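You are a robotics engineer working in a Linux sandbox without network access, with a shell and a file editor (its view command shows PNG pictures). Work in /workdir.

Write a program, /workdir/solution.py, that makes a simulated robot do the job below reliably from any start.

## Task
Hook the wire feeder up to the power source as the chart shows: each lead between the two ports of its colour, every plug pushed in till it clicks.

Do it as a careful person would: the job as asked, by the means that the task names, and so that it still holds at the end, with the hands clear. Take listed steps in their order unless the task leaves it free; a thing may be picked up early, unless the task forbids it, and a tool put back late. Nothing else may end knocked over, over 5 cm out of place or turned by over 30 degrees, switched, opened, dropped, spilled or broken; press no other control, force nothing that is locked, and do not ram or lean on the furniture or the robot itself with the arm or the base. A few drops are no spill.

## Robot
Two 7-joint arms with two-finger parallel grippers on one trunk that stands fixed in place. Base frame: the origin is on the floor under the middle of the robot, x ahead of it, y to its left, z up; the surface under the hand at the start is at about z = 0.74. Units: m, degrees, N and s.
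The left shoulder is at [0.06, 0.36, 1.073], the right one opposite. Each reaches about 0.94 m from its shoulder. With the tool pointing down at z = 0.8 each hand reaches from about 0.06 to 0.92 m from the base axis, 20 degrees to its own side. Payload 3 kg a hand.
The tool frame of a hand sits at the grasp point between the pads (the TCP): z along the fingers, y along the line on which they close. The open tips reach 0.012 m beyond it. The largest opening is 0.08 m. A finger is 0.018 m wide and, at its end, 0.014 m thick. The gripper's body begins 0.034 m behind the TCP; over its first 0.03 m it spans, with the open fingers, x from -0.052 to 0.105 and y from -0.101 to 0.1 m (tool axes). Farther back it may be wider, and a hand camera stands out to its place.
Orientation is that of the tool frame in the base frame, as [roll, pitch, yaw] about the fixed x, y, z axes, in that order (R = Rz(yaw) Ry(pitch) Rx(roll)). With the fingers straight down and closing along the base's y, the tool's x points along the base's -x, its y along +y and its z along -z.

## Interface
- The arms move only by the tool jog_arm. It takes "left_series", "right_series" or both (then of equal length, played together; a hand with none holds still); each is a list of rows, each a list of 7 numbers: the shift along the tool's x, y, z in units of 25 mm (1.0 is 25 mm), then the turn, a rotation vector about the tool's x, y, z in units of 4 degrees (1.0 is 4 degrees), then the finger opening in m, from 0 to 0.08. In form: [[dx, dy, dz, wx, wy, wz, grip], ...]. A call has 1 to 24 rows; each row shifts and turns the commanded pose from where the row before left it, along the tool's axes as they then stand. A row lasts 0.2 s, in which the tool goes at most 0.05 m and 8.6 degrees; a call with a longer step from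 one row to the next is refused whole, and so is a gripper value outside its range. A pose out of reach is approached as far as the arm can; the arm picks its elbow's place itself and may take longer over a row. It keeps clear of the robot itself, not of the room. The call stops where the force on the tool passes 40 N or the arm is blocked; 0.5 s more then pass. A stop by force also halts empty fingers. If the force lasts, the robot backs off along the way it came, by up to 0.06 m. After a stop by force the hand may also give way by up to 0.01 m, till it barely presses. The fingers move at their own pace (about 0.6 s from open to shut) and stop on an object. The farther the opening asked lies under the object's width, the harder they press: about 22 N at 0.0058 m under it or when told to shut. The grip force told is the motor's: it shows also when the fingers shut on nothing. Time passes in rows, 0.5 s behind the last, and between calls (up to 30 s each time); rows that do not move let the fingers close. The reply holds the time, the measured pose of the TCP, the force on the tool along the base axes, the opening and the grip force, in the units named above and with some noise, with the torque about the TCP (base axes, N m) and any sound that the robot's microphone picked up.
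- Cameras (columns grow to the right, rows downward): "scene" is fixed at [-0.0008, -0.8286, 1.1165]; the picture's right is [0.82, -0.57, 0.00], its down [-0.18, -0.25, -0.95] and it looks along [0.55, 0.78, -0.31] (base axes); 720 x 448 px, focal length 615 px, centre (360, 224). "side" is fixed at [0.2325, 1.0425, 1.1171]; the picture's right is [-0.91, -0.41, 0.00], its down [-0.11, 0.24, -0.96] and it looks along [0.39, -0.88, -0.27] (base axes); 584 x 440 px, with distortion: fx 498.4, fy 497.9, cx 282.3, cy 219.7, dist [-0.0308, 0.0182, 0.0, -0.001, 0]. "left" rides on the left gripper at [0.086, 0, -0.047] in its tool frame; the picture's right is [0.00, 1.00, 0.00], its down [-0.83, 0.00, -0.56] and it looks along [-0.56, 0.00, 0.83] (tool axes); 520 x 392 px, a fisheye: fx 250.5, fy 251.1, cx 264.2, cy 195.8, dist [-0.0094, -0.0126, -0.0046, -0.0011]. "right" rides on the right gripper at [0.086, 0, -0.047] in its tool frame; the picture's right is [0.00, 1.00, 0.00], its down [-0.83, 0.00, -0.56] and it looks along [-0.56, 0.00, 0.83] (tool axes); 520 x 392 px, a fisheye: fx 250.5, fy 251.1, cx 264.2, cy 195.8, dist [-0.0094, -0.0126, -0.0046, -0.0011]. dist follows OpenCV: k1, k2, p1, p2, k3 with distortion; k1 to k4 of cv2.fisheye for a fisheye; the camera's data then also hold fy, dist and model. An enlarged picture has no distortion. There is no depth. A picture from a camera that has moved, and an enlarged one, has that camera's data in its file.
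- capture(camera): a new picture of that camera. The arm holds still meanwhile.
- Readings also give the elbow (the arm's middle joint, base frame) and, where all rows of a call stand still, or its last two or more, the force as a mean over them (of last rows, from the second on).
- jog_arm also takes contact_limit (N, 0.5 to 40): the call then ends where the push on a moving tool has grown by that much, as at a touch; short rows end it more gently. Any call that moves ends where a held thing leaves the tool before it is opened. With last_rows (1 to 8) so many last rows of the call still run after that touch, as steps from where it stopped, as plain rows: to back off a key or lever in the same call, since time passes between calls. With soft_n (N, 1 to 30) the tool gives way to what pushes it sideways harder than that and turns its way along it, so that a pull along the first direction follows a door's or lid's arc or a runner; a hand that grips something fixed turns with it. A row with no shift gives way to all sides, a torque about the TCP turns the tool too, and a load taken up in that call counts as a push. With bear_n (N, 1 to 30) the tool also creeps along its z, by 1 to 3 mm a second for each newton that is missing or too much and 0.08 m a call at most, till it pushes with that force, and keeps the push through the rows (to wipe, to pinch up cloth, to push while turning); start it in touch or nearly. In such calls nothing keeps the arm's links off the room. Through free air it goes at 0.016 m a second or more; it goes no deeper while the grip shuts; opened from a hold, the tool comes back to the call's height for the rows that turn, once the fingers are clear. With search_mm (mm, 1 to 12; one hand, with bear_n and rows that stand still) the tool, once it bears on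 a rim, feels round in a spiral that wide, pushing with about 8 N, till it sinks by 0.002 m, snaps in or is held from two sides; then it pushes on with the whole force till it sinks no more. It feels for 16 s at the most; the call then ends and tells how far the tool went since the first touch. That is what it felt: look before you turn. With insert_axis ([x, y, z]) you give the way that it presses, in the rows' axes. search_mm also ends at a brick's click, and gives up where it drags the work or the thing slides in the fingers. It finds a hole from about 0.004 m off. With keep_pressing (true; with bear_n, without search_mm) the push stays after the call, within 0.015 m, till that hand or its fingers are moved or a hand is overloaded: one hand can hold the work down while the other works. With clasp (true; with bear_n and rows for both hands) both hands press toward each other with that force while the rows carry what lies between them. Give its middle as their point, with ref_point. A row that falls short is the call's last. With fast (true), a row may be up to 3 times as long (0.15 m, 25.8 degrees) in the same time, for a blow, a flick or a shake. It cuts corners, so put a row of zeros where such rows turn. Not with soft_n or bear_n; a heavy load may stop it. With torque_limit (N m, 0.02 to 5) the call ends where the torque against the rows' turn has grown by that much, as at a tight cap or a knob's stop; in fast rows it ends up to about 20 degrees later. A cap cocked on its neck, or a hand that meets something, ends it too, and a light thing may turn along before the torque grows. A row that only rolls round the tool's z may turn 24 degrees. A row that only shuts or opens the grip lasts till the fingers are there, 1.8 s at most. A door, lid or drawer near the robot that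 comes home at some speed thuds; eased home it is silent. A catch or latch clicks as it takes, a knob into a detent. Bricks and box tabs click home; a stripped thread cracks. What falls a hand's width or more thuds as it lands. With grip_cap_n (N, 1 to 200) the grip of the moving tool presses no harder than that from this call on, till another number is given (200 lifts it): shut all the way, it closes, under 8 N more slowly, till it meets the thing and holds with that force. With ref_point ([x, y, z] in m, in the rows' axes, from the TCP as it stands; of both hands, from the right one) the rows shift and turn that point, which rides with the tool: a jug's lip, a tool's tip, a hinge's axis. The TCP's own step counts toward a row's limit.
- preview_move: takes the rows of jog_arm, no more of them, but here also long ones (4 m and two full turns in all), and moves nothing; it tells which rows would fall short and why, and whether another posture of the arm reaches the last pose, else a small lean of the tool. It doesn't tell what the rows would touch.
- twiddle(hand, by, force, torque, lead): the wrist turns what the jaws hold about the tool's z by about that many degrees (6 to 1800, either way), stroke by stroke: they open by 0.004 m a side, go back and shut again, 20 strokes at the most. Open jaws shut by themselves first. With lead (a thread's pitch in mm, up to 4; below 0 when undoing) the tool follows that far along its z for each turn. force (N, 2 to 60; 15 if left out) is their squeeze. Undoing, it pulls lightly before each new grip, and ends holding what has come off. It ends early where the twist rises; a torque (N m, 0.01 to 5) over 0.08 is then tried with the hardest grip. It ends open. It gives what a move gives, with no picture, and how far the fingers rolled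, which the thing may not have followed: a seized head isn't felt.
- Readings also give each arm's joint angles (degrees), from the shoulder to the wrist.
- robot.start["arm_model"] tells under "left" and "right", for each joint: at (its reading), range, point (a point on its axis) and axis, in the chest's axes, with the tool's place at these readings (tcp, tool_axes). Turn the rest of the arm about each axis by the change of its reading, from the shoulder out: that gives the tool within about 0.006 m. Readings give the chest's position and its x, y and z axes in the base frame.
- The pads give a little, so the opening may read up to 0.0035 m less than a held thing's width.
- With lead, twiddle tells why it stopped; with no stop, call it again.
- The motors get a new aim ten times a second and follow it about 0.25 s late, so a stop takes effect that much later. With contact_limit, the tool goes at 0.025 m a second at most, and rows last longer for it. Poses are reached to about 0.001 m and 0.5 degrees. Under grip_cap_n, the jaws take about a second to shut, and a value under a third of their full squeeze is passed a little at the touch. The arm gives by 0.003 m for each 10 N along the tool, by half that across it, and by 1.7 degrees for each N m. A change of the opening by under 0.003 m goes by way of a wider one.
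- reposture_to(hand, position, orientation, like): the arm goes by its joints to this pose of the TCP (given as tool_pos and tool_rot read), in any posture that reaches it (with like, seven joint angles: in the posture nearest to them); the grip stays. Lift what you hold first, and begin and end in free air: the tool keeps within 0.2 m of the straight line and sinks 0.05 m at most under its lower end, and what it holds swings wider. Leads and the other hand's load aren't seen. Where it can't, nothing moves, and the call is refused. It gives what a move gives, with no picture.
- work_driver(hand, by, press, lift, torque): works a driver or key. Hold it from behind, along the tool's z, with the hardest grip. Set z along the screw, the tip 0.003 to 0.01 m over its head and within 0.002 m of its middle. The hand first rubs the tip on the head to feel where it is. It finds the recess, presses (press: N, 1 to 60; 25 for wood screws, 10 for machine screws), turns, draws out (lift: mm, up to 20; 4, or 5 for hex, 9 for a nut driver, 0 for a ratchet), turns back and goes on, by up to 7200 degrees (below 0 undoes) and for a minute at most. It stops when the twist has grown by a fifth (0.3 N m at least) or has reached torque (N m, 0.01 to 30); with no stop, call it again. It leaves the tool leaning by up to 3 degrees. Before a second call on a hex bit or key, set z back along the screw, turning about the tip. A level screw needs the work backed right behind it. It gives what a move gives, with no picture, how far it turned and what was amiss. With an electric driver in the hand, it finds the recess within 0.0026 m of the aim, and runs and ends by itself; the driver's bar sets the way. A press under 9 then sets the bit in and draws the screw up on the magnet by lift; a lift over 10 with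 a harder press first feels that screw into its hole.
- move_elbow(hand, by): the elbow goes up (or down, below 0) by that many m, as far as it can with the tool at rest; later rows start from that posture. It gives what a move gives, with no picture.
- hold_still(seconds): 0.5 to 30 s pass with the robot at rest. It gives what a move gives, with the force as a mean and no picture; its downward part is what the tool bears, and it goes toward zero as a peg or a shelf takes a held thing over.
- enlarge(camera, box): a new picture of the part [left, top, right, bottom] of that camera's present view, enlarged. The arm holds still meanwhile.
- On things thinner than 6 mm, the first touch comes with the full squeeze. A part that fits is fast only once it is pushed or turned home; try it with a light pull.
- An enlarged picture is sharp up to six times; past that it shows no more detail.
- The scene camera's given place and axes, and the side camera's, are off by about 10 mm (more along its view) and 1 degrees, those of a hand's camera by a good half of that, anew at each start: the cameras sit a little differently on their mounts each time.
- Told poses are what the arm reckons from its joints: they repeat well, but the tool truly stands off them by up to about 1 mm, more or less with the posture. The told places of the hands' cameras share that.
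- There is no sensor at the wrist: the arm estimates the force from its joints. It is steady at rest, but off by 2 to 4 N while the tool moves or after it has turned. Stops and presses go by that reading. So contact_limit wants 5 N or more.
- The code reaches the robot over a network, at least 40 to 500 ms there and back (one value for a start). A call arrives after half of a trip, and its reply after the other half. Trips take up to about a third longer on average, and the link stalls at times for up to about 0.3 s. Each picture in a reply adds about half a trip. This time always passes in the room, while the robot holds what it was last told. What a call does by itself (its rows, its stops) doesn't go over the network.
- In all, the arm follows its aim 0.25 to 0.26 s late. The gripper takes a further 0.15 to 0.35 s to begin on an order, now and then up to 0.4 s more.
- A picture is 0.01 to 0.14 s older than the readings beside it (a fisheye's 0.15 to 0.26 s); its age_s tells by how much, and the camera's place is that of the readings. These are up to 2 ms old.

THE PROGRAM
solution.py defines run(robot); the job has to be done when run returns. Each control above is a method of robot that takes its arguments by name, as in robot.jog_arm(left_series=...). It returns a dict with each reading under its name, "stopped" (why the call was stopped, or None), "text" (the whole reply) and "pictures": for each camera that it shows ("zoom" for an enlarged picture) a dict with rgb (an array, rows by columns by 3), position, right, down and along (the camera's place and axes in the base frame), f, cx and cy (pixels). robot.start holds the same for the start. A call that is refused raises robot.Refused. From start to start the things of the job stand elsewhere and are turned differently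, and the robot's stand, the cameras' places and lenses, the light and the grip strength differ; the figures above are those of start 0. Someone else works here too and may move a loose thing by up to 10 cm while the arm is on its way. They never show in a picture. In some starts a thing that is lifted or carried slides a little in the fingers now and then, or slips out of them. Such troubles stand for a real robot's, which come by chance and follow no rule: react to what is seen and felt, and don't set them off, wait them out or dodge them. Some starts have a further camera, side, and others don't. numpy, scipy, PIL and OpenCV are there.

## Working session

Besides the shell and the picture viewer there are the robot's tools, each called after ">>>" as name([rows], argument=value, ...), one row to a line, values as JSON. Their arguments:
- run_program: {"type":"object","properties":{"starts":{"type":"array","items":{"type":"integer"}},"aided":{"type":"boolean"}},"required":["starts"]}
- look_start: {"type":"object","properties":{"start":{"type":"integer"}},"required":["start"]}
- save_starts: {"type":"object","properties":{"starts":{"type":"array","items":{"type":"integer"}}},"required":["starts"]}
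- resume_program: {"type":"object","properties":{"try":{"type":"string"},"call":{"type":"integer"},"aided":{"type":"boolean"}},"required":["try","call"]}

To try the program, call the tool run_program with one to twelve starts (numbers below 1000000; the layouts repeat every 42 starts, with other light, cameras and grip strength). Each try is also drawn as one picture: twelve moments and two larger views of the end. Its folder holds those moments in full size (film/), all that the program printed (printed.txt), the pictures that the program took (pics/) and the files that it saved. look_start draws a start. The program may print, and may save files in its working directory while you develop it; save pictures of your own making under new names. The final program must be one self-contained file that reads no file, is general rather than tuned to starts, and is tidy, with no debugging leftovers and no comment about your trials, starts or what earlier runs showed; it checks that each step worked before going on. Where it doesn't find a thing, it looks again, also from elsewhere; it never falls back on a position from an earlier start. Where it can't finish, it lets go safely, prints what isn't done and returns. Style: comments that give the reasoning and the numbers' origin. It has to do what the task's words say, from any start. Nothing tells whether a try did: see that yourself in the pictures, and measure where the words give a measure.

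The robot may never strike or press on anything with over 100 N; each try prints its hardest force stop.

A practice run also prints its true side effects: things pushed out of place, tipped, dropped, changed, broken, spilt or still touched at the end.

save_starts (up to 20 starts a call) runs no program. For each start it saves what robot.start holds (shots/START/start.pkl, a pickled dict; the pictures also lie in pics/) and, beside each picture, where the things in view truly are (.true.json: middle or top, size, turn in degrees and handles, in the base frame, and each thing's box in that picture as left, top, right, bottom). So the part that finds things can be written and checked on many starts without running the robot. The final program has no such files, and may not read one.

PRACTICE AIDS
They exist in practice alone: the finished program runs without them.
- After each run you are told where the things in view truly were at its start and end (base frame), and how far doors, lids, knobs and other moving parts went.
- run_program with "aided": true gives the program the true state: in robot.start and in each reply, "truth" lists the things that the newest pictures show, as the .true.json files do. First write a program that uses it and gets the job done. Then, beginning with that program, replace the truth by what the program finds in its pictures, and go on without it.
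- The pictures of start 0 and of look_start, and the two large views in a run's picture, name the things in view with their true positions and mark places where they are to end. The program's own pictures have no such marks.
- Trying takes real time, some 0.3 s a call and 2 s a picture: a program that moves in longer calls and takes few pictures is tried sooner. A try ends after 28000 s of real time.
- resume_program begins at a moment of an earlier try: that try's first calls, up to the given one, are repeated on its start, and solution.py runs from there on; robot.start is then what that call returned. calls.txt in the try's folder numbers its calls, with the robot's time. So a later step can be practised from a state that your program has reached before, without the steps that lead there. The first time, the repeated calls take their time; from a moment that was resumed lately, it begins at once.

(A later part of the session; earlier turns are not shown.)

```bash
cd /workdir; cat parts/35_fit.py parts/38_site.py parts/50_arms.py
```

```text
# ---------------------------------------------------------------- exact poses

def frame_toward(centre, axis, eye):
    """Rows: the plug's axis, across it, and square to it toward the eye."""
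    across = unit(np.cross(eye - centre, axis))
    return np.stack([axis, across, np.cross(axis, across)], -2)


def profile(s):
    return [(s.rear - 0.005, s.rear, s.lead_radius, s.lead_radius),
            (s.rear, s.neck, s.lead_radius + 0.0008, 0.83 * s.radius),
            (s.neck, s.collar, s.radius, s.radius),
            (s.collar, s.shoulder, 0.97 * s.radius, 0.97 * s.radius),
            (s.shoulder, s.tip - 0.001, s.pin_radius, s.pin_radius)]


def outline(plug, eye):
    """Points and tangents, in `frame_toward`, of the plug's edges that the eye can see."""
    eye = frame_toward(plug.centre, plug.axis, eye) @ (eye - plug.centre)
    parts = profile(plug.shape)
    points, tangents = [], []
    for a, b, r, q in parts:
        grazing = (r + (q - r) / (b - a) * (eye[0] - a)) / eye[2]
        for side in (-1, 1) if abs(grazing) < 1 else ():
            out = np.array([0, side * np.sqrt(1 - grazing ** 2), grazing])
            line = np.linspace([a, 0, 0] + r * out, [b, 0, 0] + q * out, 2 * int((b - a) / 0.002) + 1)[1::2]
            points += list(line)
            tangents += [unit(line[-1] - line[0])] * len(line)
    for station, r in [part[::2] for part in parts[1:3]] + [part[1::2] for part in parts[2:]]:
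        for angle in np.arange(0, 2 * np.pi, 0.0015 / r):
            points.append([station, r * np.sin(angle), r * np.cos(angle)])
            tangents.append([0, np.cos(angle), -np.sin(angle)])
    points = np.array(points)
    rays = points + np.linspace(0.001, 0.05, 50)[:, None, None] * unit(eye - points)
    radius = np.interp(rays[..., 0], np.ravel([p[:2] for p in parts]), np.ravel([p[2:] for p in parts]), right=0)
    visible = (np.hypot(rays[..., 1], rays[..., 2]) > radius - 0.0002).all(0)
    return points[visible], np.array(tangents)[visible]


def fit_plug(sights, guess, spread):
    """(score, plug): the pose near `guess` whose outline lies on edges and holds the plug's paint.
    `spread` is the doubt along the plug, across it and upward (m), and in yaw and pitch."""
    ways = np.array([heading(guess.yaw), heading(guess.yaw + 90), UP])
    s, random = guess.shape, np.random.default_rng(0)
    body = np.array([[t, u * s.radius, 0.5 * s.radius] for u in (-0.7, 0, 0.7)
                     for t in np.linspace(s.neck + 0.001, s.collar - 0.003, 5)] + [[s.rear + 0.003, 0, 0]])

    def poses(x):
        x = x * spread
        return guess.centre + x[..., :3] @ ways, direction(guess.yaw + x[..., 3], guess.pitch + x[..., 4])

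    def match(sight, x, blur):
        plug, (centres, axes) = Plug(guess.colour, *poses(x.mean(0))), poses(x)
        points, tangents = outline(plug, sight.position)
        frame = frame_toward(plug.centre, plug.axis, sight.position)
        along = np.diff(sight.project(plug.centre + np.array([points, points + 1e-4 * tangents]) @ frame), axis=0)[0]
        size = np.linalg.norm(along, axis=1)
        image, sigma = sight.blurred(blur * size.max() / 1e-4)
        frames = frame_toward(centres, axes, sight.position)
        pixels = sight.project(centres[:, None] + points @ frames)
        offset = sigma * unit(along)[:, ::-1] * [1, -1]
        step = np.linalg.norm((sample_pixels(image, pixels + offset) - sample_pixels(image, pixels - offset))
                              * np.float32([1, 2, 2]), axis=-1)
        paint = sight.sample(sight.paint[guess.colour], centres[:, None] + body @ frames).mean(1)
        return 0.8 * (step / (step + 0.15)) @ size / size.sum() + 0.2 * paint

    def rate(x, blur):
        return np.mean([match(sight, x, blur) for sight in sights], axis=0) - 0.002 * (x * x).sum(1)

    # Cross-entropy search, coarse to fine, from the best few of a wide scatter.
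    scatter = random.normal(size=(1500, 5))
    found = []
    for mean in scatter[np.argsort(-rate(scatter, 0.0008))[:5]]:
        covariance = np.eye(5) * 0.25 ** 2
        for blur in np.repeat([0.0008, 0.0004, 0.0002], 3):
            x = random.multivariate_normal(mean, covariance, 160)
            scores = rate(x, blur)
            best = x[np.argsort(-scores)[:20]]
            covariance = (best - mean).T @ (best - mean) / len(best) + 0.15 * covariance
            mean = best.mean(0)
        found.append((float(scores.max()), Plug(guess.colour, *poses(mean))))
    return max(found, key=lambda pair: pair[0])


def register(view, panel, ways, reach):
    """(score, shift): the shift of a panel along two ways, up to `reach`, that lays its white
    outlines on their picture. Parts of outlines will do; a whole one scores about 1."""
    angles = np.linspace(0, 2 * np.pi, 48, endpoint=False)
    spokes = np.stack([np.cos(angles), np.sin(angles)], 1) @ [heading(panel[3] + 90), UP]
    pixel = np.linalg.norm(panel[:3] - view.position) / view.focal[0]
    radii = RING_RADIUS - 0.0007 + np.array([0, -1, 1]) * (0.0012 + pixel)
    points = (port_centres(panel)[:, None] + radii[:, None, None, None] * spokes).reshape(3, -1, 3)
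    image = cv2.GaussianBlur(log_grey(view), (0, 0), 0.0003 / pixel)
    shift = np.zeros(3)
    for span in (np.linspace(-1, 1, 25), np.linspace(-1, 1, 11) / 12):
        shifts = shift + reach * np.stack(np.meshgrid(span, span), -1).reshape(-1, 2) @ ways
        ring, inner, outer = view.sample(image, points[:, None] + shifts[:, None])
        ridge = np.tanh(np.maximum(ring - inner, 0) / 0.2) * np.tanh(np.maximum(ring - outer, 0) / 0.5)
        scores = (ridge * (np.minimum(inner, outer) > 2)).sum(1) / len(angles)
        shift = shifts[scores.argmax()]
    return float(scores.max()), shift


# ---------------------------------------------------------------- the bench and the machines

def port_colours(sightings, panel, mounts):
    """The colours of a panel's five ports, from the band inside each outline."""
    angles = np.linspace(0, 2 * np.pi, 16, endpoint=False)
    band = 0.0155 * np.stack([np.cos(angles), np.sin(angles)], 1) @ [heading(panel[3] + 90), UP]
    samples = [[] for _ in COLOURS]
    for hand, picture, _, k, _ in sightings:
        view, centre = View(picture, mounts[hand]), port_centres(panel)[k]
        paint, plate = np.log(np.median(view.sample(view.rgb, centre + [band, 1.45 * band]), axis=1) + 8)
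        samples[k].append((paint - plate) @ TO_RATIOS)
    if not all(samples):
        return None
    found = np.array([np.median(sample, axis=0) for sample in samples])
    known = np.array([PAINTS[colour][0] for colour in COLOURS])
    return [COLOURS[c] for c in linear_sum_assignment(((found[:, None] - known) ** 2).sum(-1))[1]]


class Site:
    """The two panels from left to right, with their ports' colours, and the free room on the bench."""

    def __init__(self, panels, colours):
        self.panels, self.colours = panels, colours
        self.mid = (panels[0][:3] + panels[1][:3]) / 2
        self.bench = self.mid[2] - PORT_HEIGHT
        self.cells = self.grid(0.005, (-0.5, 0.3), 0.85, 0.0)
        self.edge = self.standing = self.distance = None

    def port(self, colour, end):
        return port_centres(self.panels[end])[self.colours[end].index(colour)]

    def home(self, colour, end):
        """The plug as it sits when pushed right in."""
        inward = heading(self.panels[end][3])
        return Plug(colour, self.port(colour, end) - SHAPES[colour].shoulder * inward, inward)

    def grid(self, step, ahead, wide, height):
        xs, ys = self.mid[0] + np.arange(*ahead, step), self.mid[1] + np.arange(-wide, wide, step)
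        return np.stack(np.broadcast_arrays(xs[:, None], ys[None], self.bench + height), -1)

    def map_bench(self, sights):
        """Find the bench's near edge and what stands beside the machines, such as the chart."""
        free = ndimage.median_filter(seen(sights, "bench", self.cells), 3) > 0.7
        ahead, aside = np.moveaxis(self.cells - self.mid, -1, 0)[:2]
        rows = ndimage.minimum_filter1d(free[:, np.abs(aside[0]) < 0.45].mean(1), 5, origin=-2)
        self.edge = self.cells[np.argmax(rows > 0.45), 0, 0]
        broad = ndimage.binary_opening(ndimage.uniform_filter(1.0 * free, 5) < 0.6, np.ones((11, 11)))
        self.standing = broad & (ahead > -0.07) & (np.abs(aside) > 0.3)
        self.map_machines()

    def map_machines(self):
        blocked = self.standing.copy()
        for panel in self.panels:
            off = self.cells - panel[:3]
            blocked |= (off @ heading(panel[3]) > 0) & (np.abs(off @ heading(panel[3] + 90)) < MACHINE_WIDTH / 2)
        self.distance = 0.005 * (ndimage.distance_transform_edt(~blocked) - 0.5)

    def room(self, points):
        """Level distance to the nearest thing that stands on the bench."""
        cells = np.moveaxis(points[..., :2] - self.cells[0, 0, :2], -1, 0) / 0.005
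        return ndimage.map_coordinates(self.distance, cells, order=1, mode="nearest")

    def follow_panel(self, panel, sight):
        """The machines stand loose, so keep track of a panel in a sight of it."""
        score, shift = register(sight, panel, np.eye(3)[:2], 0.012)
        log("  PANEL %.2f" % score, shift * 1000)  # DEV
        if score > 0.6 and np.linalg.norm(shift) > 0.003:
            panel[:3] += shift
            self.map_machines()
        elif score > 0.6:  # so little is the arm's error
            sight.position = sight.position - shift

    def drawn_back(self, start, goals):
        """The point behind `start` from which a raised hand can swing across to each goal."""
        x = np.minimum(start[0], np.maximum(goals[..., :1], self.mid[0] - 0.1))
        return start + (x - start[0]) * [1, 0, 0]


# ---------------------------------------------------------------- arms

def pose_at(position, yaw=0.0, lean=0.0, roll=0.0):
    return np.array([*position, yaw, lean, roll], float)


def at_height(pose, z):
    return pose + pose_at((z - pose[2]) * UP)


class Arms:
    """Moves the hands through poses (x, y, z, yaw, lean, roll). jog_arm's rows are relative
    to the commanded pose, so that is tracked here as `aim`."""

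    def __init__(self, robot):
        self.robot, self.reading, self.sounds = robot, dict(robot.start), Counter()
        self.aim = {hand: np.zeros(6) for hand in HANDS}
        self.aim = {hand: self.measured(hand) for hand in HANDS}
        self.opening = dict.fromkeys(HANDS, 0.08)

    def call(self, control, **arguments):
        reply = getattr(self.robot, control)(**arguments)
        self.reading.update(reply)
        self.sounds.update(sound for sound in ("snap", "pop") if sound in str(reply.get("heard")))
        return reply

    def measured(self, hand):
        axes = Rotation.from_euler("xyz", self.reading[hand + "_tool_rot"], degrees=True).as_matrix()
        yaw, pitch, roll = Rotation.from_matrix(axes @ hand_axes()).as_euler("ZYX", degrees=True)
        yaw = self.aim[hand][3] + wrap(yaw - self.aim[hand][3])
        return pose_at(self.reading[hand + "_tool_pos"], yaw, -pitch, roll)

    def gap(self, hand):
        return self.reading[hand + "_finger_gap"]

    def force(self, hand):
        return np.array(self.reading[hand + "_contact_force"], float)

    def rows(self, hand, path):
        rows = []
        for start, end in zip(path, path[1:]):
            axes = hand_axes(*start[3:])
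            turn = Rotation.from_matrix(axes.T @ hand_axes(*end[3:])).as_rotvec(degrees=True)
            rows.append(np.round([*(end - start)[:3] @ axes / 0.025, *turn / 4, self.opening[hand]], 5).tolist())
        return rows

    def divide(self, goals, step, turn):
        """Poses by hand and row, so that the hands arrive at their goals together."""
        path = [np.array([self.aim[hand] for hand in goals])]
        for poses in zip(*goals.values()):
            change = poses - path[-1]
            count = max(*np.linalg.norm(change[:, :3], axis=1) / step, *np.abs(change[:, 3:]).sum(1) / turn)
            path += list(np.linspace(path[-1], poses, int(np.ceil(count)) + 1)[1:])
        return dict(zip(goals, map(list, zip(*path))))

    def reaches(self, hand, *poses):
        """Whether the arm can go through these poses from where it is."""
        rows = self.rows(hand, self.divide({hand: poses}, 0.3, 45)[hand])
        return "fall short" not in self.call("preview_move", **{hand + "_series": rows})["text"]

    def move_hands(self, goals, step=0.045, settle=0, pressing=False, **options):
        """Take each hand in `goals` through its list of poses. True unless a call was stopped."""
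        paths = {hand: path + path[-1:] * settle for hand, path in self.divide(goals, step, 8).items()}
        stopped = False
        for first in range(0, max(map(len, paths.values())) - 1, 24):
            series = {hand + "_series": self.rows(hand, path[first:first + 25]) for hand, path in paths.items()}
            stopped = stopped or self.call("jog_arm", **series, **options)["stopped"]
        for hand, path in paths.items():  # only a hand that presses stays short of its aim
            self.aim[hand] = path[-1] if pressing and not stopped else self.measured(hand)
        return not stopped

    def unwind(self, hand, pose):
        """Row by row the joints drift against each other toward their ends. Go to this pose,
        which must be in free air, with the elbow upright and the wrist straight again."""
        turn = Rotation.from_matrix(hand_axes(*pose[3:])).as_euler("xyz", degrees=True)
        try:
            self.call("reposture_to", hand=hand, position=pose[:3].tolist(), orientation=turn.tolist(),
                      like=[0, 10, 0, 130, 0, 60, 0])
        except self.robot.Refused:
            log("REFUSED", pose)  # DEV
            return
        self.aim[hand] = self.measured(hand)

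    def wound_up(self, hand):
        joints = self.reading[hand + "_joint angles"]
        return abs(joints[2]) > 35 or abs(joints[4]) > 90

    def is_at(self, hand, pose):
        return np.all(np.abs(self.measured(hand) - pose) < np.repeat([0.01, 5], 3))

    def move(self, hand, *poses, **options):
        return self.move_hands({hand: poses}, **options)

    def grip(self, hand, opening):
        self.opening[hand] = opening
        self.move(hand, settle=1)
```

```bash
cd /workdir; cat parts/40_plan.py; cat dev/rec.py; cat dev/short.py
```

```text
# ---------------------------------------------------------------- planning
#
# A lead that is plugged in arches over the bench in front of the ports, where the other plugs
# lie, and a plug dragged through other leads heaps them up. So the leads are connected one at a
# time from the middle outward, and those that wait are first fanned out to the sides.
# Costs are rough odds of trouble: from 1 on, a move is expected to fail.

REACH = (0.33, 0.775)  # level, from the shoulder, with the fingers straight down on the bench
LEANT_REACH = 0.25     # how near a leant hand gets
WRIST = (-150, 108)    # yaw of a hand toward its own side
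TAUT = 0.42            # pulled wider than this, a lead drags its other plug along
WIDEST = 0.65          # the bench ends 0.74 m to either side of the machines
GRIP_STATION = -0.008  # far enough back for the fingers to clear the panel
GRIP_RISE = 0.006      # of the TCP over a plug's axis; the tips then stay over a cable beside it
# The underside of the gripper's body: ahead of the TCP and to its left.
BODY = np.array([*product((-0.028, 0.028), np.linspace(-0.1, 0.1, 11)), (0.05, 0), (-0.105, 0)])

# Grip the lead at `point` of its line, counted from that end (1 is the plug's middle), with the
# hand turned by `flip`. Put it down at `target`, turned by `turn`; with no target, plug it in.
Move = namedtuple("Move", "colour end hand point flip target turn")


def from_shoulder(hand, points):
    return (points[..., :3] - [0.06, 0.36 * SIDE[hand], 0]) * [1, 1, 0]


def span(hand, points):
    return np.linalg.norm(from_shoulder(hand, points), axis=-1)


def out_of_reach(hand, places, yaws, nearest):
    """By how far (m) these grips are out of the hand's reach; a degree counts as 2 mm."""
    spans, yaws = span(hand, places), SIDE[hand] * yaws
    return np.abs(spans - np.clip(spans, nearest, REACH[1])) + 0.002 * np.abs(yaws - np.clip(yaws, *WRIST))


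def ramp(value, width):
    return np.clip(0.5 + value / (2 * width), 0, 1)


def over(value, limit, scale):
    """A cost that grows by 1 for each `scale` by which the value passes its limit."""
    return np.maximum(value - limit, 0) / scale


def around(points, yaws, offsets):
    """The offsets (ahead, left) from each of the points, turned by its yaw."""
    return points[..., None, :] + offsets @ np.stack([heading(yaws), heading(yaws + 90)], -2)


class End:
    """A lead as seen from one of its ends: `line` runs from this plug's tip over its middle and its
    rear along the cable, in pieces of 0.03 m, to the other plug's tip."""

    def __init__(self, colour, end, lead):
        self.colour, self.end, self.outward = colour, end, 1 - 2 * end
        self.line = lead.line[[0, 1, *range(2, LINKS + 3, 2), -2, -1]][::self.outward]
        self.radii = np.full(len(self.line) - 1, SHAPES[colour].lead_radius)
        self.radii[[0, 1, -2, -1]] = SHAPES[colour].radius

    def yaw(self, point):
        return yaw_of(self.line[point - 1] - self.line[point + 1])


class Plan:
    """The next move, from how the leads lie now. `under` holds the (lower, upper) pairs of those
    that cross, `seated` the (colour, end) of the plugs that are in."""

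    def __init__(self, site, leads, under, seated, surcharge):
        self.site, self.under, self.seated, self.surcharge = site, under, seated, surcharge
        self.ends = {(colour, end): End(colour, end, lead) for colour, lead in leads.items() for end in (0, 1)}
        self.loose = {colour: [self.ends[colour, end] for end in (0, 1) if (colour, end) not in seated] for colour in leads}

    def aside(self, points):
        return points[..., 1] - self.site.mid[1]

    def next_lead(self):
        """The lead whose turn has come, and the waiting ones from left to right with it among them."""
        middles = {colour: np.mean([self.aside(end.line[1]) for end in ends]) for colour, ends in self.loose.items() if ends}
        due = min(middles, key=lambda colour: (len(self.loose[colour]), abs(middles[colour])))
        return due, [colour for colour in sorted(middles, key=middles.get)[::-1] if colour == due or len(self.loose[colour]) == 2]

    # ------------------------------------------------------------ what a move would meet

    def crowding(self, end, point, places, yaws, doubt):
        """The cost of what stands in the way of a hand that grips this point of a lead at each of
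        the places. A plug blocks the hand; a cable gives way, the less the higher it arches."""
        grips = places + GRIP_STATION * heading(yaws) + (GRIP_RISE if point == 1 else 0.011) * UP
        room = self.site.room(around(grips[:, None], yaws[:, None] + [0, -15, 15], BODY)).min(-1)
        cost = 3 * ramp(0.004 - room.max(1), doubt) + 0.2 * ramp(0.004 - room[:, 0], doubt)
        fingers = np.outer([-1, 1], [0, end.radii[point] + 0.012])
        hand = np.concatenate([around(grips, yaws, fingers) - 0.012 * UP, around(grips, yaws, BODY) + 0.034 * UP], 1)
        for other in self.ends.values():
            if other is not end:
                line = other.line[:10 if other.colour != end.colour else 7]
                radii = other.radii[:len(line) - 1]
                depth = (line[1:, 2] + line[:-1, 2]) / 2 + radii - hand[..., 2:]
                harm = np.clip(depth / np.where(radii > 0.005, 0.008, 0.03), 0, 1.5)
                cost += (ramp(0.009 + radii - distances(hand, line), doubt) * harm).max((1, 2))
        return cost

    def covering(self, end, points):
        """The cost of leads that lie over these points of this one, and would be carried along."""
        return sum(ramp(0.012 - distances(points, other.line[:10]).min(), 0.003) for other in self.ends.values()
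                   if other.colour != end.colour and (end.colour, other.colour) in self.under)

    def landing(self, end, places, yaws):
        """The cost of this plug coming to lie at each of the places, to be picked up from there."""
        site = self.site
        ways_out = np.stack([places, places - [0.4, 0, 0]], 1)
        fenced = sum(crossings(ways_out, self.ends[colour, 0].line).any((1, 2))
                     for colour, ends in self.loose.items() if not ends)
        return (self.crowding(end, 1, places, yaws, 0.015) + 0.3 * fenced + over(site.edge + 0.05, places[:, 0], 0.03)
                + over(np.abs(self.aside(places)), WIDEST, 0.03))

    def cheapest(self, end, point, targets, turns, costs, plugs_in=False):
        """(cost, move): the best hand and target for a grip on this point, given the targets' own costs."""
        place, yaw = end.line[point], end.yaw(point)
        flip = 180 if abs(yaw) > WRIST[1] and not plugs_in else 0
        turns = np.clip(turns, -70, 70) if flip else turns
        wrist, nearest = wrap(yaw + flip), REACH[0] if plugs_in else LEANT_REACH
        costs = np.array([costs + over(REACH[0], span(hand, targets), 0.4) + 0.05 * (span(hand, place) + span(hand, targets)) + 100 * (
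            out_of_reach(hand, place, wrist, nearest) + out_of_reach(hand, targets, wrist + turns, nearest)) for hand in HANDS])
        h, k = np.unravel_index(costs.argmin(), costs.shape)
        move = Move(end.colour, end.end, HANDS[h], point, flip, None if plugs_in else targets[k], turns[k])
        grip = self.crowding(end, point, place[None], np.array([wrist]), 0.004)[0]
        return costs[h, k] + grip + self.covering(end, end.line[point - 1:point + 1]) + self.surcharge(move), move

    # ------------------------------------------------------------ the kinds of move

    def plug_in(self, end):
        """(cost, move) for taking this plug to its port."""
        home, cost = self.site.home(end.colour, end.end), 0.0
        if len(self.loose[end.colour]) == 2:  # the other plug must stay where it lies, and on its own side
            chord = home.centre - end.line[-2]
            apart = end.outward * chord[1]
            cost = over(np.linalg.norm(chord), 0.35, 0.03) + over(0.07, apart, 0.04) + 0.5 * abs(apart - 0.2)
        return self.cheapest(end, 1, home.at(GRIP_STATION)[None], np.array([home.yaw - end.yaw(1)]), cost, True)

    def shift(self, end, spots, costs):
        """(cost, move) for putting this plug down on one of these spots, which have costs of their own."""
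        spots = spots + end.radii[0] * UP
        chords = spots - end.line[-2]
        lengths = np.linalg.norm(chords, axis=1)
        yaws = wrap(yaw_of(chords) + end.outward * (np.interp(lengths, [0.12, TAUT], [0, 55]) - 90))  # as a lead lies by itself
        costs = costs + 0.6 + self.landing(end, spots, yaws) + over(0.07, end.outward * chords[:, 1], 0.03)
        if len(self.loose[end.colour]) == 1:
            costs += over(lengths, 0.33, 0.02)
        else:
            dragged = spots - chords * np.minimum(TAUT / lengths, 1)[:, None]
            other = self.ends[end.colour, 1 - end.end]
            costs += over(lengths, TAUT, 0.5) + ramp(lengths - TAUT, 0.02) * self.landing(other, dragged, 0.7 * yaw_of(-chords))
        return self.cheapest(end, 1, spots, yaws - end.yaw(1), costs)

    def bring_near(self, end):
        """(cost, move) for putting this plug where it can wait while the other one is plugged in,
        and from where a hand can take it to its port."""
        site = self.site
        spots = site.grid(0.015, (-0.33, -0.08), 0.5, 0.0).reshape(-1, 3)
        port, chords = site.home(end.colour, end.end).at(GRIP_STATION), spots - site.port(end.colour, 1 - end.end)
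        onward = np.min([out_of_reach(hand, port, 0, 0) + over(np.abs(span(hand, spots) - np.mean(REACH)), 0.2, 1)
                         for hand in HANDS], axis=0)
        waiting = over(np.linalg.norm(chords, axis=1), 0.35, 0.03) + over(0.1, end.outward * chords[:, 1], 0.04)
        return self.shift(end, spots, 30 * onward + waiting + 0.5 * np.linalg.norm(spots - end.line[1], axis=1))

    def tugs(self, end, side):
        """(cost, move) pairs for pulling a plug that can't be gripped out by its cable, back and
        rather toward this side."""
        pulls = np.array(list(product(np.arange(-0.22, 0, 0.03), np.arange(-0.12, 0.13, 0.03), [0])))
        pulls = pulls[np.linalg.norm(pulls, axis=1) > 0.05]
        for point in range(3, 9):
            targets, length = end.line[point] + pulls, 0.031 * (point - 1)
            targets[:, 2] = self.site.bench + end.radii[point]
            trail = unit(end.line[1] - pulls / 2 - targets) * [1, 1, 0]  # where the plug then lies
            plugs = targets + length * trail
            costs = 0.75 + 0.03 * point + np.linalg.norm(pulls, axis=1) - 0.8 * side * pulls[:, 1]
            costs += self.landing(end, plugs + 0.006 * UP, yaw_of(trail)) + over(0.05, np.linalg.norm(plugs - end.line[1], axis=1), 0.02)
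            slack = 0.8 * (LEAD_LENGTH - length) - np.linalg.norm(targets - end.line[-2], axis=1)
            if len(self.loose[end.colour]) == 1:
                costs += over(0, slack, 0.01)
            else:
                costs += over(0, slack, 0.2) + over(0.07, end.outward * (plugs - end.line[-2])[:, 1], 0.08)
            yield self.cheapest(end, point, targets, wrap(yaw_of(trail) - end.yaw(point)), costs)

    def fan_out(self, due, waiting, side):
        """The moves to choose from for the outermost plug on this side that still lies too far in.
        `waiting` are the leads there, from the inside out."""
        def out(end):
            return side * self.aside(end.line[1])

        row = [sorted(self.loose[colour], key=out) for colour in [due, *waiting]]
        for inner, outer in zip(row, row[1:]):
            # Lifted over a lead that lies on it, a lead would hook round that one: keep their order.
            if (outer[0].colour, inner[-1].colour) in self.under and out(outer[0]) < out(inner[-1]):
                inner[-1], outer[0] = outer[0], inner[-1]
        row = [end for ends in row for end in ends if end.colour != due or len(self.loose[due]) == 2]
        ports = [*self.seated, (due, 0), (due, 1)]
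        taken = last = max(side * self.aside(self.site.port(*port)) for port in ports)
        while row and row[0].colour == due:
            last = max(last, out(row.pop(0)))
        found = None
        for before, end in zip([None, *row], row):
            if out(end) < min(max(taken + 0.05, last), WIDEST - 0.03):
                found, taken = end, last + (0.1 if before and before.colour == end.colour else 0.075)
            last = max(taken, out(end))
        if found is None:
            return []
        spots = self.site.mid + np.array([[x, side * min(taken, WIDEST), -PORT_HEIGHT] for x in np.arange(-0.24, -0.05, 0.01)])
        costs = 2 * np.abs(spots[:, 0] - self.site.mid[0] + 0.14) + sum(over(0.39, span(hand, spots), 0.1) for hand in HANDS)
        return [self.shift(found, spots, costs - costs.min()), *self.tugs(found, side)]

    def next_move(self, due, order):
        """The next move toward connecting the lead `due`; `order` is as from `next_lead`."""
        k, moves = order.index(due), []
        for side, waiting in ((1, order[:k][::-1]), (-1, order[k + 1:])):
            moves += self.fan_out(due, [colour for colour in waiting if colour in self.loose], side)
        moves = [pair for pair in moves if pair[0] < 3]  # what won't budge has to stay
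        for end in [] if moves else self.loose[due]:
            direct, near = self.plug_in(end), self.bring_near(end)
            awkward = self.cheapest(end, 1, end.line[1:2], np.zeros(1), 0.0, True)[0] > 0.5
            useful = np.linalg.norm(near[1].target - end.line[1]) > 0.03
            moves += [direct] + [near] * bool(awkward or useful) + list(self.tugs(end, 0) if awkward else [])
        Plan.last = sorted(moves, key=lambda pair: pair[0])  # DEV
        return min(moves, key=lambda pair: pair[0])[1]

import pickle as _pk, builtins as _bi
np.set_printoptions(precision=4,suppress=True,linewidth=200)
_LOG=open('log.txt','w'); _REC=open('rec.pkl','wb')
def log(*a): _bi.print(*a,file=_LOG,flush=True)
def note(kind,**d): _pk.dump(dict(d,kind=kind),_REC); _REC.flush()
class Rec:
    def __init__(s,robot):
        s._r=robot; s.start=robot.start; s.Refused=robot.Refused; s.n=0; s.last=robot.start; s.truth=robot.start.get('truth'); s.tag=''; globals()['_R']=s
    def __getattr__(s,name):
        def call(**kw):
            r=getattr(s._r,name)(**kw); s.n+=1
            if name in('capture','enlarge'):
                import sys
                f=sys._getframe(1); tag=[]
                while f and len(tag)<4: tag.append(f.f_code.co_name); f=f.f_back
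                p=dict(list(r['pictures'].values())[0]); p['png']=cv2.imencode('.png',p.pop('rgb'))[1]; s.truth=r.get('truth')
                note('pic',n=s.n,hand=kw['camera'],pic=p,truth=s.truth,tag=s.tag,stack=tag,reading={k:v for k,v in s.last.items() if k.endswith(('pos','rot','gap'))})
            elif name=='jog_arm':
                s.last=r
                for h in HANDS:
                    if h+'_series' in kw: log('   .',s.n,r['clock'],h[0],r[h+'_tool_pos'],r[h+'_tool_rot'],'F',r[h+'_contact_force'],'gap',r[h+'_finger_gap'],r[h+'_grip_force'],'J',[round(j) for j in r[h+'_joint angles']])
                ex=[l for l in r['text'].split('\n') if not l.startswith(('left_','right_','chest','clock','stops so','left joints','right joints'))]
                if ex: log(' !',s.n,ex)
            elif name=='reposture_to':
                log(' ~',s.n,kw['hand'],s.last[kw['hand']+'_joint angles'],r[kw['hand']+'_joint angles'],r['clock']-s.last['clock'],r['stopped']); s.last=r
            elif name=='preview_move' and 'short' in r['text']: log(' ?',s.n,r['text'])
            return r
        return call
TIME_CAP=1500; FAIL_CAP=8
def vars_of(p): return (p.colour,p.centre,p.axis)
def versus(p):
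    T=[q for q in true_plugs(_R.truth) if q.colour==p.colour and np.linalg.norm(q.centre-p.centre)<0.05]
    if not T: return 'true?'
    q=min(T,key=lambda q:np.linalg.norm(q.centre-p.centre))
    return 'err %s %.0f %.0f'%(((p.centre-q.centre)*1000).round(1),wrap(p.yaw-q.yaw),p.pitch-q.pitch)
def log_plan(job,leads,under,m):
    note('plan',n=_R.n,leads={c:(l.line,l.score) for c,l in leads.items()},under=under,seated=set(job.seated),move=m and tuple(m),panels=[p.copy() for p in job.site.panels],history=[(tuple(a),b) for a,b in job.history])
    if m: log('PLAN',_R.n,_R.last['clock'],f"{dict(black='K',grey='G',green='N',blue='U',red='R')[m.colour]}{m.end}"+('' if m.target is None else '~' if m.point==1 else f't{m.point}'),m.hand,'%.1f'%Plan.last[0][0],[f'{c}:{l.score:.2f}' for c,l in leads.items() if l.score<SURE])
def true_plugs(truth):
    out=[]
    for t in truth or []:
        if t['name'].endswith(' plug'):
            col=t['name'].split()[0]; c=np.array(t['centre']); a=heading(t['yaw']+90)*np.sin(np.radians(t['tilt']))-UP*np.cos(np.radians(t['tilt']))
            lead=[u for u in truth if u['name'].startswith(col) and 'corners' in u]
            if lead:
                K=np.array(lead[0]['corners']); e=SHAPES[col].tip
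                if np.linalg.norm(K-(c+a*e),axis=1).min()<np.linalg.norm(K-(c-a*e),axis=1).min(): a=a*[-1,-1,1]
            out.append(Plug(col,c,a))
    return out
import sys,re
def short(run,width=260,lo=0,hi=99):
    out=[];cur=''
    for l in open(f'/workdir/runs/{run}/log.txt'):
        l=l.rstrip(); w=l.split()
        if not w or w[0] in('.','PANEL','CAL'): continue
        nums=lambda s:[float(x) for x in re.findall(r'-?\d+\.?\d*',s)]
        if w[0]=='PLAN': out.append(cur); cur=f'{len(out)}|{w[1]} {w[3]}{w[4][0]} {w[5]} '+(''.join(w[6:]).replace("'",'') if w[6]!='[]' else '')
        elif w[0]=='LOCATE':
            n=nums(l); cur+=f' L{n[0]:.2f}'+(f'/p{n[1]:.1f}' if n[1]<0.8 else '')+(f' err{n[5:]}' if len(n)>5 and (max(map(abs,n[5:8]))>2.5 or max(map(abs,n[8:]))>4) else '')
        elif w[0]=='BLOCKED': cur+=' B%.0f'%nums(l)[2]
        elif w[0]=='GRIP': cur+=' g'+w[1]
        elif w[0]=='REG': n=nums(l); cur+=' r%.1f'%n[0]
        elif w[0]=='HELD': n=nums(l); cur+=' H%.2f/%.1f(%.0f,%.0f,%.0f y%.0f p%.0f)'%tuple(n[:7])+(' e(%.1f,%.1f,%.1f,%d,%d)'%tuple(n[7:12]) if len(n)>7 else '')
        elif w[0]=='ENTER':
            n=nums(l)
            if n[3]>=8: cur+=' miss'
        elif w[0]=='PUSH':
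            n=nums(l); cur=re.sub(r' P[^ ]*$','',cur)+' P%.0f/%.0f%s'%(n[0],-n[1],'!' if 'True' in l else '')
        elif w[0]=='RESULT': cur+=' ok' if w[1]=='True' else ' FAIL'
        elif w[0]=='INSPECT': cur+=('\n  I' if w[1]=='black' and w[2]=='0' else '')+f' {w[3]}/{w[4][:3]}/{w[5]}'
        elif w[0]=='!':
            for k,t in (('pop','POP'),('thud','THUD'),('left the tool','SLIP'),('passed its limit','FORCE'),('out of reach','REACH'),('blocked','ARMBLOCK')):
                if k in l: cur+=' '+t
            if not re.search('snap|pop|thud|left the tool|passed its|out of reach|as much as was asked',l): cur+=' <'+l[:150]+'>'
        elif w[0]=='?': cur+=' <'+l[:150]+'>'
        elif w[0].isupper(): cur+=' '+l.strip()[:60]
    out.append(cur)
    return ['\n'.join(x[:width] for x in o.split('\n')) for o in out[lo:hi] if o]
if __name__=='__main__':
    for run in sys.argv[1:]: print('==',run); print('\n'.join(short(run)))
```

```bash
cd /workdir; ls runs | tail -12; python dev/short.py 011_start0 011_start16 011_start18 011_start3 011_start9 | sed -E 's/ e\([^)]*\)//g'
```

```text
010_start8
010_start9
011_start0
011_start1
011_start12
011_start15
011_start16
011_start18
011_start3
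011_start7
011_start8
011_start9
== 011_start0
1|29 N1~r 0.6  L0.73 g-0.4 ok
2|49 U0~l 0.6  L0.79 g-0.6 ok
3|69 N0~r 0.6  L0.74 g-0.4 SLIP FAIL
4|87 U1~l 0.6  L0.79 g-0.6 ok
5|107 K0~l 0.7  L0.59 g-0.3 ok
6|127 K1~l 0.7  L0.58 g-0.3 ok
7|147 N0t3r 0.9  g-1.0 ok
8|163 N0t3r 0.9  g-6.4 FAIL
9|176 N0t4r 0.9  g-6.4 FAIL
10|189 N0t5r 1.4  g-6.4 FAIL
11|202 G1~r 0.7  L0.53 g-1.1 ok
12|222 G0~r 0.7  L0.55 g-1.1 ok
13|242 R1r 0.1  L0.78 g-0.6 r2.0 r1.1 H0.65/1.0(-1,-0,-1 y-0 p0) P14/19! ok
14|277 R0l 0.1  L0.80 g-0.6 r1.5 r0.9 H0.65/1.0(-0,1,0 y0 p0) P14/18! ok
15|312 K0l 0.1  L0.56 g-0.3 r1.6 r0.8 H0.54/0.9(-1,1,-0 y0 p-0) P14/14! ok
16|346 K1l 0.1  L0.59 g-0.6 r1.8 r1.2 H0.54/0.9(-0,1,-0 y-0 p-1) P14/14! ok
17|381 G0~r 0.9  L0.54 g-1.1 ok
18|401 G1r 0.1  L0.55 g-1.1 r1.0 r0.7 H0.56/1.0(0,0,1 y0 p1) P8/18! ok
19|434 G0l 0.1  L0.50 g-1.1 r2.0 r0.7 H0.50/1.0(0,1,0 y0 p0) P6/20! ok
20|467 U1~l 0.8  L0.79 g-0.9 ok
21|487 U0l 0.1  L0.79 g-0.6 r1.8 r1.0 H0.64/1.0(-1,1,-1 y0 p0) P14/17! ok
22|523 U1r 0.1  L0.78 g-0.9 SLIP FAIL
23|541 U1t3r 1.0  g-0.8 ok
24|557 U1r 0.5  L0.78 g-0.9 r1.2 r0.7 H0.64/1.0(-1,-0,-0 y-0 p0) P14/19! ok
25|592 N0~r 2.0  L0.73 g-0.7 ok
26|613 N1r 0.1  L0.73 g-0.7 r1.5 r0.6 H0.61/1.0(-0,1,0 y0 p0) P12/14! ok
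27|644 N0l 0.1  L0.74 g-0.4 r1.6 r0.7 H0.63/1.0(0,1,-0 y0 p2) P12/20! ok
  I 0.48/0.9/-0.0 g-0.3 P0/20 0.61/0.9/0.9 0.73/1.0/0.3 0.76/1.0/0.9 0.74/1.0/0.8 0.54/0.9/0.5 0.58/0.9/0.7 0.73/1.0/0.5 0.76/1.0/0.3 0.74/1.0/1.0
== 011_start16
1|33 N1~r 0.6  L0.74 g-0.7 ok
2|53 N0~r 0.6  L0.74 g-0.7 ok
3|73 G1~r 0.7  L0.48 g-0.9 ok
4|93 R1~r 0.9  L0.79 g-0.8 ok
5|117 G0t3r 0.9  g-0.7 ok
6|133 G0~r 0.6  L0.49 g-1.1 ok
7|153 R1r 0.0  L0.79 g-1.0 r1.8 r1.2 H0.65/1.0(-0,1,0 y0 p-1) P14/17! ok
8|192 R0l 0.1  L0.79 g-1.0 r1.3 r0.9 H0.68/1.0(-1,1,0 y-0 p0) P14/18! ok
9|227 K1l 0.1  L0.63 g-0.4 r1.7 r1.1 H0.53/0.9(0,1,1 y0 p0) P14/19! ok
10|265 K0l 0.0  L0.60 g-0.4 r1.5 r0.9 H0.53/1.0(-1,1,0 y0 p0) P14/15! ok
11|300 G0~r 1.0  L0.51 g-1.1 ok
12|322 G1r 0.1  L0.50 g-0.9 r0.8 r0.7 H0.49/0.9(0,1,0 y1 p0) P8/16! ok
13|359 G0l 0.0  L0.46 g-1.1 r1.7 r0.8 H0.54/1.0(0,2,0 y0 p1) P8/18! ok
14|394 U1t6r 1.2  < ? 396 right hand would fall short: row 5, 6 (row 5: the arm would meet the other arm; short by 0.038 m and 3.0 degrees; no clear posture reaches the > FAIL
15|402 U1t7r 1.5  < ? 404 right hand would fall short: row 4, 5, 6 (row 4: the arm would meet the other arm; short by 0.02 m and 1.0 degrees; no clear posture reaches th> FAIL
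16|410 U1t6r 1.6  < ? 412 right hand would fall short: row 5, 6 (row 5: the arm would meet the other arm; short by 0.038 m and 3.0 degrees; no clear posture reaches the > FAIL
17|418 U1t8r 1.8  < ? 420 right hand would fall short: row 3, 4, 5, 6 (row 3: the arm would meet the other arm; short by 0.01 m and 3.0 degrees; no clear posture reaches> FAIL
18|426 U1t4l 1.7  g-0.9 ok
19|444 U1~l 1.9  L0.79 g-0.8 ok
20|465 U0l 0.1  L0.79 g-0.8 r1.4 r1.0 H0.65/1.0(1,1,-1 y1 p1) P14/14! ok
21|505 U1l 1.3 [blue:0.45] L0.80 g-0.8 r1.0 r0.8 H0.64/1.0(1,1,1 y-1 p0) P14/16! ok
22|543 N0~r 1.2  L0.75 g-0.7 ok
23|564 N1~r 0.8  L0.73 g-0.9 ok
24|581 N0l 0.1  L0.74 g-0.7 r1.3 r0.8 H0.61/1.0(0,1,-1 y0 p0) P12/18! ok
25|612 N1r 0.1  L0.73 B2 g-0.9 THUD SLIP FAIL
26|630 N1r 0.5  L0.74 B3 g-0.7 r1.5 r0.8 H0.64/1.0(-1,1,1 y-0 p2) P12/18! ok
  I 0.55/0.8/0.7 0.59/0.9/1.0 0.72/1.0/1.0 0.77/1.0/0.6 0.75/1.0/0.5 0.54/0.9/1.1 0.61/0.9/1.1 0.73/1.0/0.9 0.77/1.0/0.1 0.75/1.0/0.7
== 011_start18
1|29 N1~r 0.7  L0.75 g-0.8 ok
2|49 N0~r 0.6  L0.76 g-0.8 ok
3|69 G1~r 0.6  L0.53 g-1.1 ok
4|89 G0~r 0.7  L0.52 g-1.3 ok
5|109 R1r 0.1  L0.80 g-1.1 r2.3 r1.2 H0.67/1.0(-1,1,0 y0 p1) P14/16! ok
6|144 R0r 0.1  L0.80 g-1.1 r1.5 r0.9 H0.68/1.0(0,0,-0 y-1 p0) P14/19! ok
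7|179 U0~l 0.7  L0.80 g-0.8 ok
8|199 K0~l 0.7  L0.64 g-0.6 THUD SLIP FAIL
9|217 K0t3l 0.9  g-0.8 ok
10|233 K0t3l 0.9  g-0.8 ok
11|249 K0t3l 1.0  g-0.8 ok
12|265 U1~l 0.7  L0.82 g-1.1 ok
13|285 K1~l 0.7  L0.65 g-0.5 ok
14|305 U0~l 0.6  L0.81 g-0.9 ok
15|325 U1~l 0.7  L0.81 g-1.1 ok
16|345 K0l 0.1  L0.65 g-0.5 r1.6 r0.9 H0.57/1.0(-0,-0,-0 y-0 p0) P14/20! ok
17|380 K1r 0.1  L0.64 g-0.5 r2.0 r1.2 H0.56/1.0(-0,-0,-1 y-1 p-0) P14/16! ok
18|415 G0~r 0.9  L0.51 g-1.3 ok
19|435 G1r 0.1  L0.53 g-1.1 r0.9 r0.6 H0.50/1.0(-0,0,-1 y-0 p0) P8/20! ok
20|468 G0r 0.1  L0.51 g-1.1 r1.3 r0.9 H0.53/1.0(0,-0,0 y0 p-0) P8/14! ok
21|500 N0~r 1.2  L0.76 g-0.8 ok
22|521 N1r 0.1  L0.76 g-0.8 r1.3 r0.9 H0.62/1.0(-1,0,0 y0 p0) P12/14! ok
23|555 N0r 0.1  L0.76 g-0.8 r1.4 r0.9 H0.62/1.0(-1,-0,-0 y0 p0) P12/18! ok
24|589 U1~l 1.4  L0.81 g-0.9 ok
25|610 U0l 0.1  L0.81 g-0.9 r1.6 r1.0 H0.66/1.0(0,1,-1 y-0 p0) P14/20! ok
26|643 U1r 0.0  L0.81 g-1.1 r1.0 r0.9 H0.65/1.0(-1,0,0 y-0 p0) P14/13! ok
  I 0.60/0.8/0.5 0.64/0.9/0.9 0.74/1.0/1.1 0.79/1.0/0.5 0.76/1.0/0.6 0.58/0.8/1.0 0.61/0.9/0.9 0.74/1.0/0.8 0.78/1.0/0.6 0.75/1.0/0.6
== 011_start3
1|29 U0~l 0.6  L0.80 g-0.9 ok
2|49 N1~r 0.6  L0.75 g-0.7 ok
3|69 U1~l 0.6  L0.79 g-0.9 ok
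4|91 N0t7r 2.0  g-0.6 ok
5|107 G0~r 0.7  L0.49 g-1.1 ok
6|127 R1r 0.1  L0.79 g-0.9 r2.3 r0.9 H0.65/1.0(-1,0,0 y1 p1) P14/16! ok
7|162 R0l 0.1  L0.80 g-0.9 r1.2 r1.0 H0.66/1.0(-0,1,-0 y0 p0) P14/14! ok
8|197 K0l 0.1  L0.64 g-0.6 r1.4 r0.9 H0.55/0.9(-0,1,0 y0 p0) P14/15! ok
9|231 K1r 0.1  L0.62 g-0.6 r2.1 r1.1 H0.54/1.0(-0,0,-1 y0 p0) P14/16! ok
10|268 G0~r 0.9  L0.50 g-1.1 ok
11|288 G1r 0.3  L0.58 g-1.1 r1.0 r0.5 H0.50/1.0(-0,-1,0 y-1 p0) P6/15! ok
12|318 G0l 0.1  L0.49 g-1.1 r1.6 r1.1 H0.53/1.0(-1,0,1 y0 p0) P6/14! ok
13|347 N0~r 0.7  L0.74 g-0.7 ok
14|365 N0~r 0.7  L0.74 g-0.7 ok
15|382 N1r 0.8  L0.76 g-0.7 r1.2 r0.8 H0.61/1.0(-0,-0,1 y0 p0) P12/14! ok
16|413 N0l 0.1  L0.75 g-0.7 r1.6 r0.9 H0.62/1.0(0,0,-0 y0 p1) P12/18! ok
17|444 U1~l 1.7  L0.80 err[0.1, 0.1, 0.9, 176.0, -0.0] g-0.9 ok
18|461 U0l 0.1  L0.81 g-0.9 r1.3 r0.8 H0.64/1.0(-1,0,0 y-0 p0) P14/16! ok
19|501 U1l 4.9 [blue:0.47] L0.81 g-0.9 r0.9 r0.8 H0.65/1.0(1,0,1 y-0 p0) P0/2 REACH P-0/3 REACH P1/4 REACH P1/5 REACH P3/7 REACH P3/7 REACH P4/6 REACH P4/6 r1.3 r0.9 H0.67/1.0(0,-1,-1 y-1 p-2) P7/1 REACH P8/5 REACH P8/4 RE
20|574 U1~r 0.7  L0.78 g-0.9 ok
21|593 U1r 0.4  L0.81 g-0.9 r1.0 r0.8 H0.65/1.0(1,-0,0 y-0 p-0) P14/15! ok
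  I 0.58/0.8/0.6 0.62/0.9/1.0 0.73/1.0/0.7 0.77/1.0/0.8 0.75/1.0/0.7 0.55/0.9/1.1 0.60/0.9/1.2 0.72/1.0/1.0 0.76/1.0/0.4 0.75/1.0/0.8
== 011_start9
1|31 U0~l 0.6  L0.80 g-0.9 ok
2|48 N1~r 0.6  L0.74 g-0.7 ok
3|68 N0~r 0.6  L0.74 g-0.7 ok
4|88 G1~r 0.6  L0.50 g-1.0 ok
5|108 U1~l 0.6  L0.80 g-0.9 ok
6|128 R1~r 0.7  L0.78 err[3.0, -0.0, -1.1, 0.0, 0.0] g-0.9 ok
7|148 G0~r 0.9  L0.52 g-1.3 ok
8|170 R1r 0.0  L0.79 g-0.9 r2.0 r1.3 H0.65/1.0(-2,0,1 y0 p-0) P13/21! ok
9|207 R0r 0.1  L0.79 g-1.2 r1.6 r0.6 H0.67/1.0(-2,1,1 y0 p0) P14/17! ok
10|242 K0l 0.1  L0.65 g-0.5 r1.5 r0.9 H0.54/1.0(-1,0,-1 y0 p0) P14/19! ok
11|277 K1r 0.1  L0.65 g-0.5 r1.9 r1.1 H0.54/1.0(-0,0,1 y0 p0) P14/13! ok
12|314 G0~r 1.2  L0.51 g-1.0 ok
13|334 G1r 0.1  L0.51 g-1.3 r1.0 r0.6 H0.49/0.9(-2,1,1 y1 p-0) P8/13! ok
14|366 G0l 0.1  L0.48 g-1.3 r1.6 r0.9 H0.51/1.0(-0,0,0 y-0 p-0) P8/14! ok
15|398 U1~l 0.8  L0.78 err[-0.6, 0.4, 0.8, -5.0, 0.0] g-0.9 ok
16|418 U0l 0.1  L0.80 g-0.9 r1.6 r1.1 H0.66/1.0(-0,1,-1 y0 p1) P14/16! ok
17|455 U1r 0.0  L0.79 err[1.6, -2.8, -0.2, 0.0, 0.0] g-0.9 r1.1 r0.9 H0.64/1.0(-2,-0,-0 y-0 p-1) P13/20! ok
18|492 N0~r 1.2  L0.74 g-0.7 ok
19|513 N1r 0.1  L0.73 err[2.0, -2.6, 0.1, 0.0, -0.0] g-0.7 r1.2 r0.8 H0.60/1.0(-1,0,0 y-0 p-0) P12/21! ok
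20|545 N0r 0.1  L0.74 g-0.7 r1.4 r0.6 H0.62/1.0(-3,0,2 y0 p-0) P12/16! ok
  I 0.58/0.9/0.6 0.63/0.9/0.9 0.74/1.0/0.7 0.78/1.0/0.2 0.76/1.0/0.5 0.58/0.9/0.5 0.61/0.9/0.6 0.74/1.0/-0.1 0.77/1.0/0.7 0.77/1.0/0.9
```

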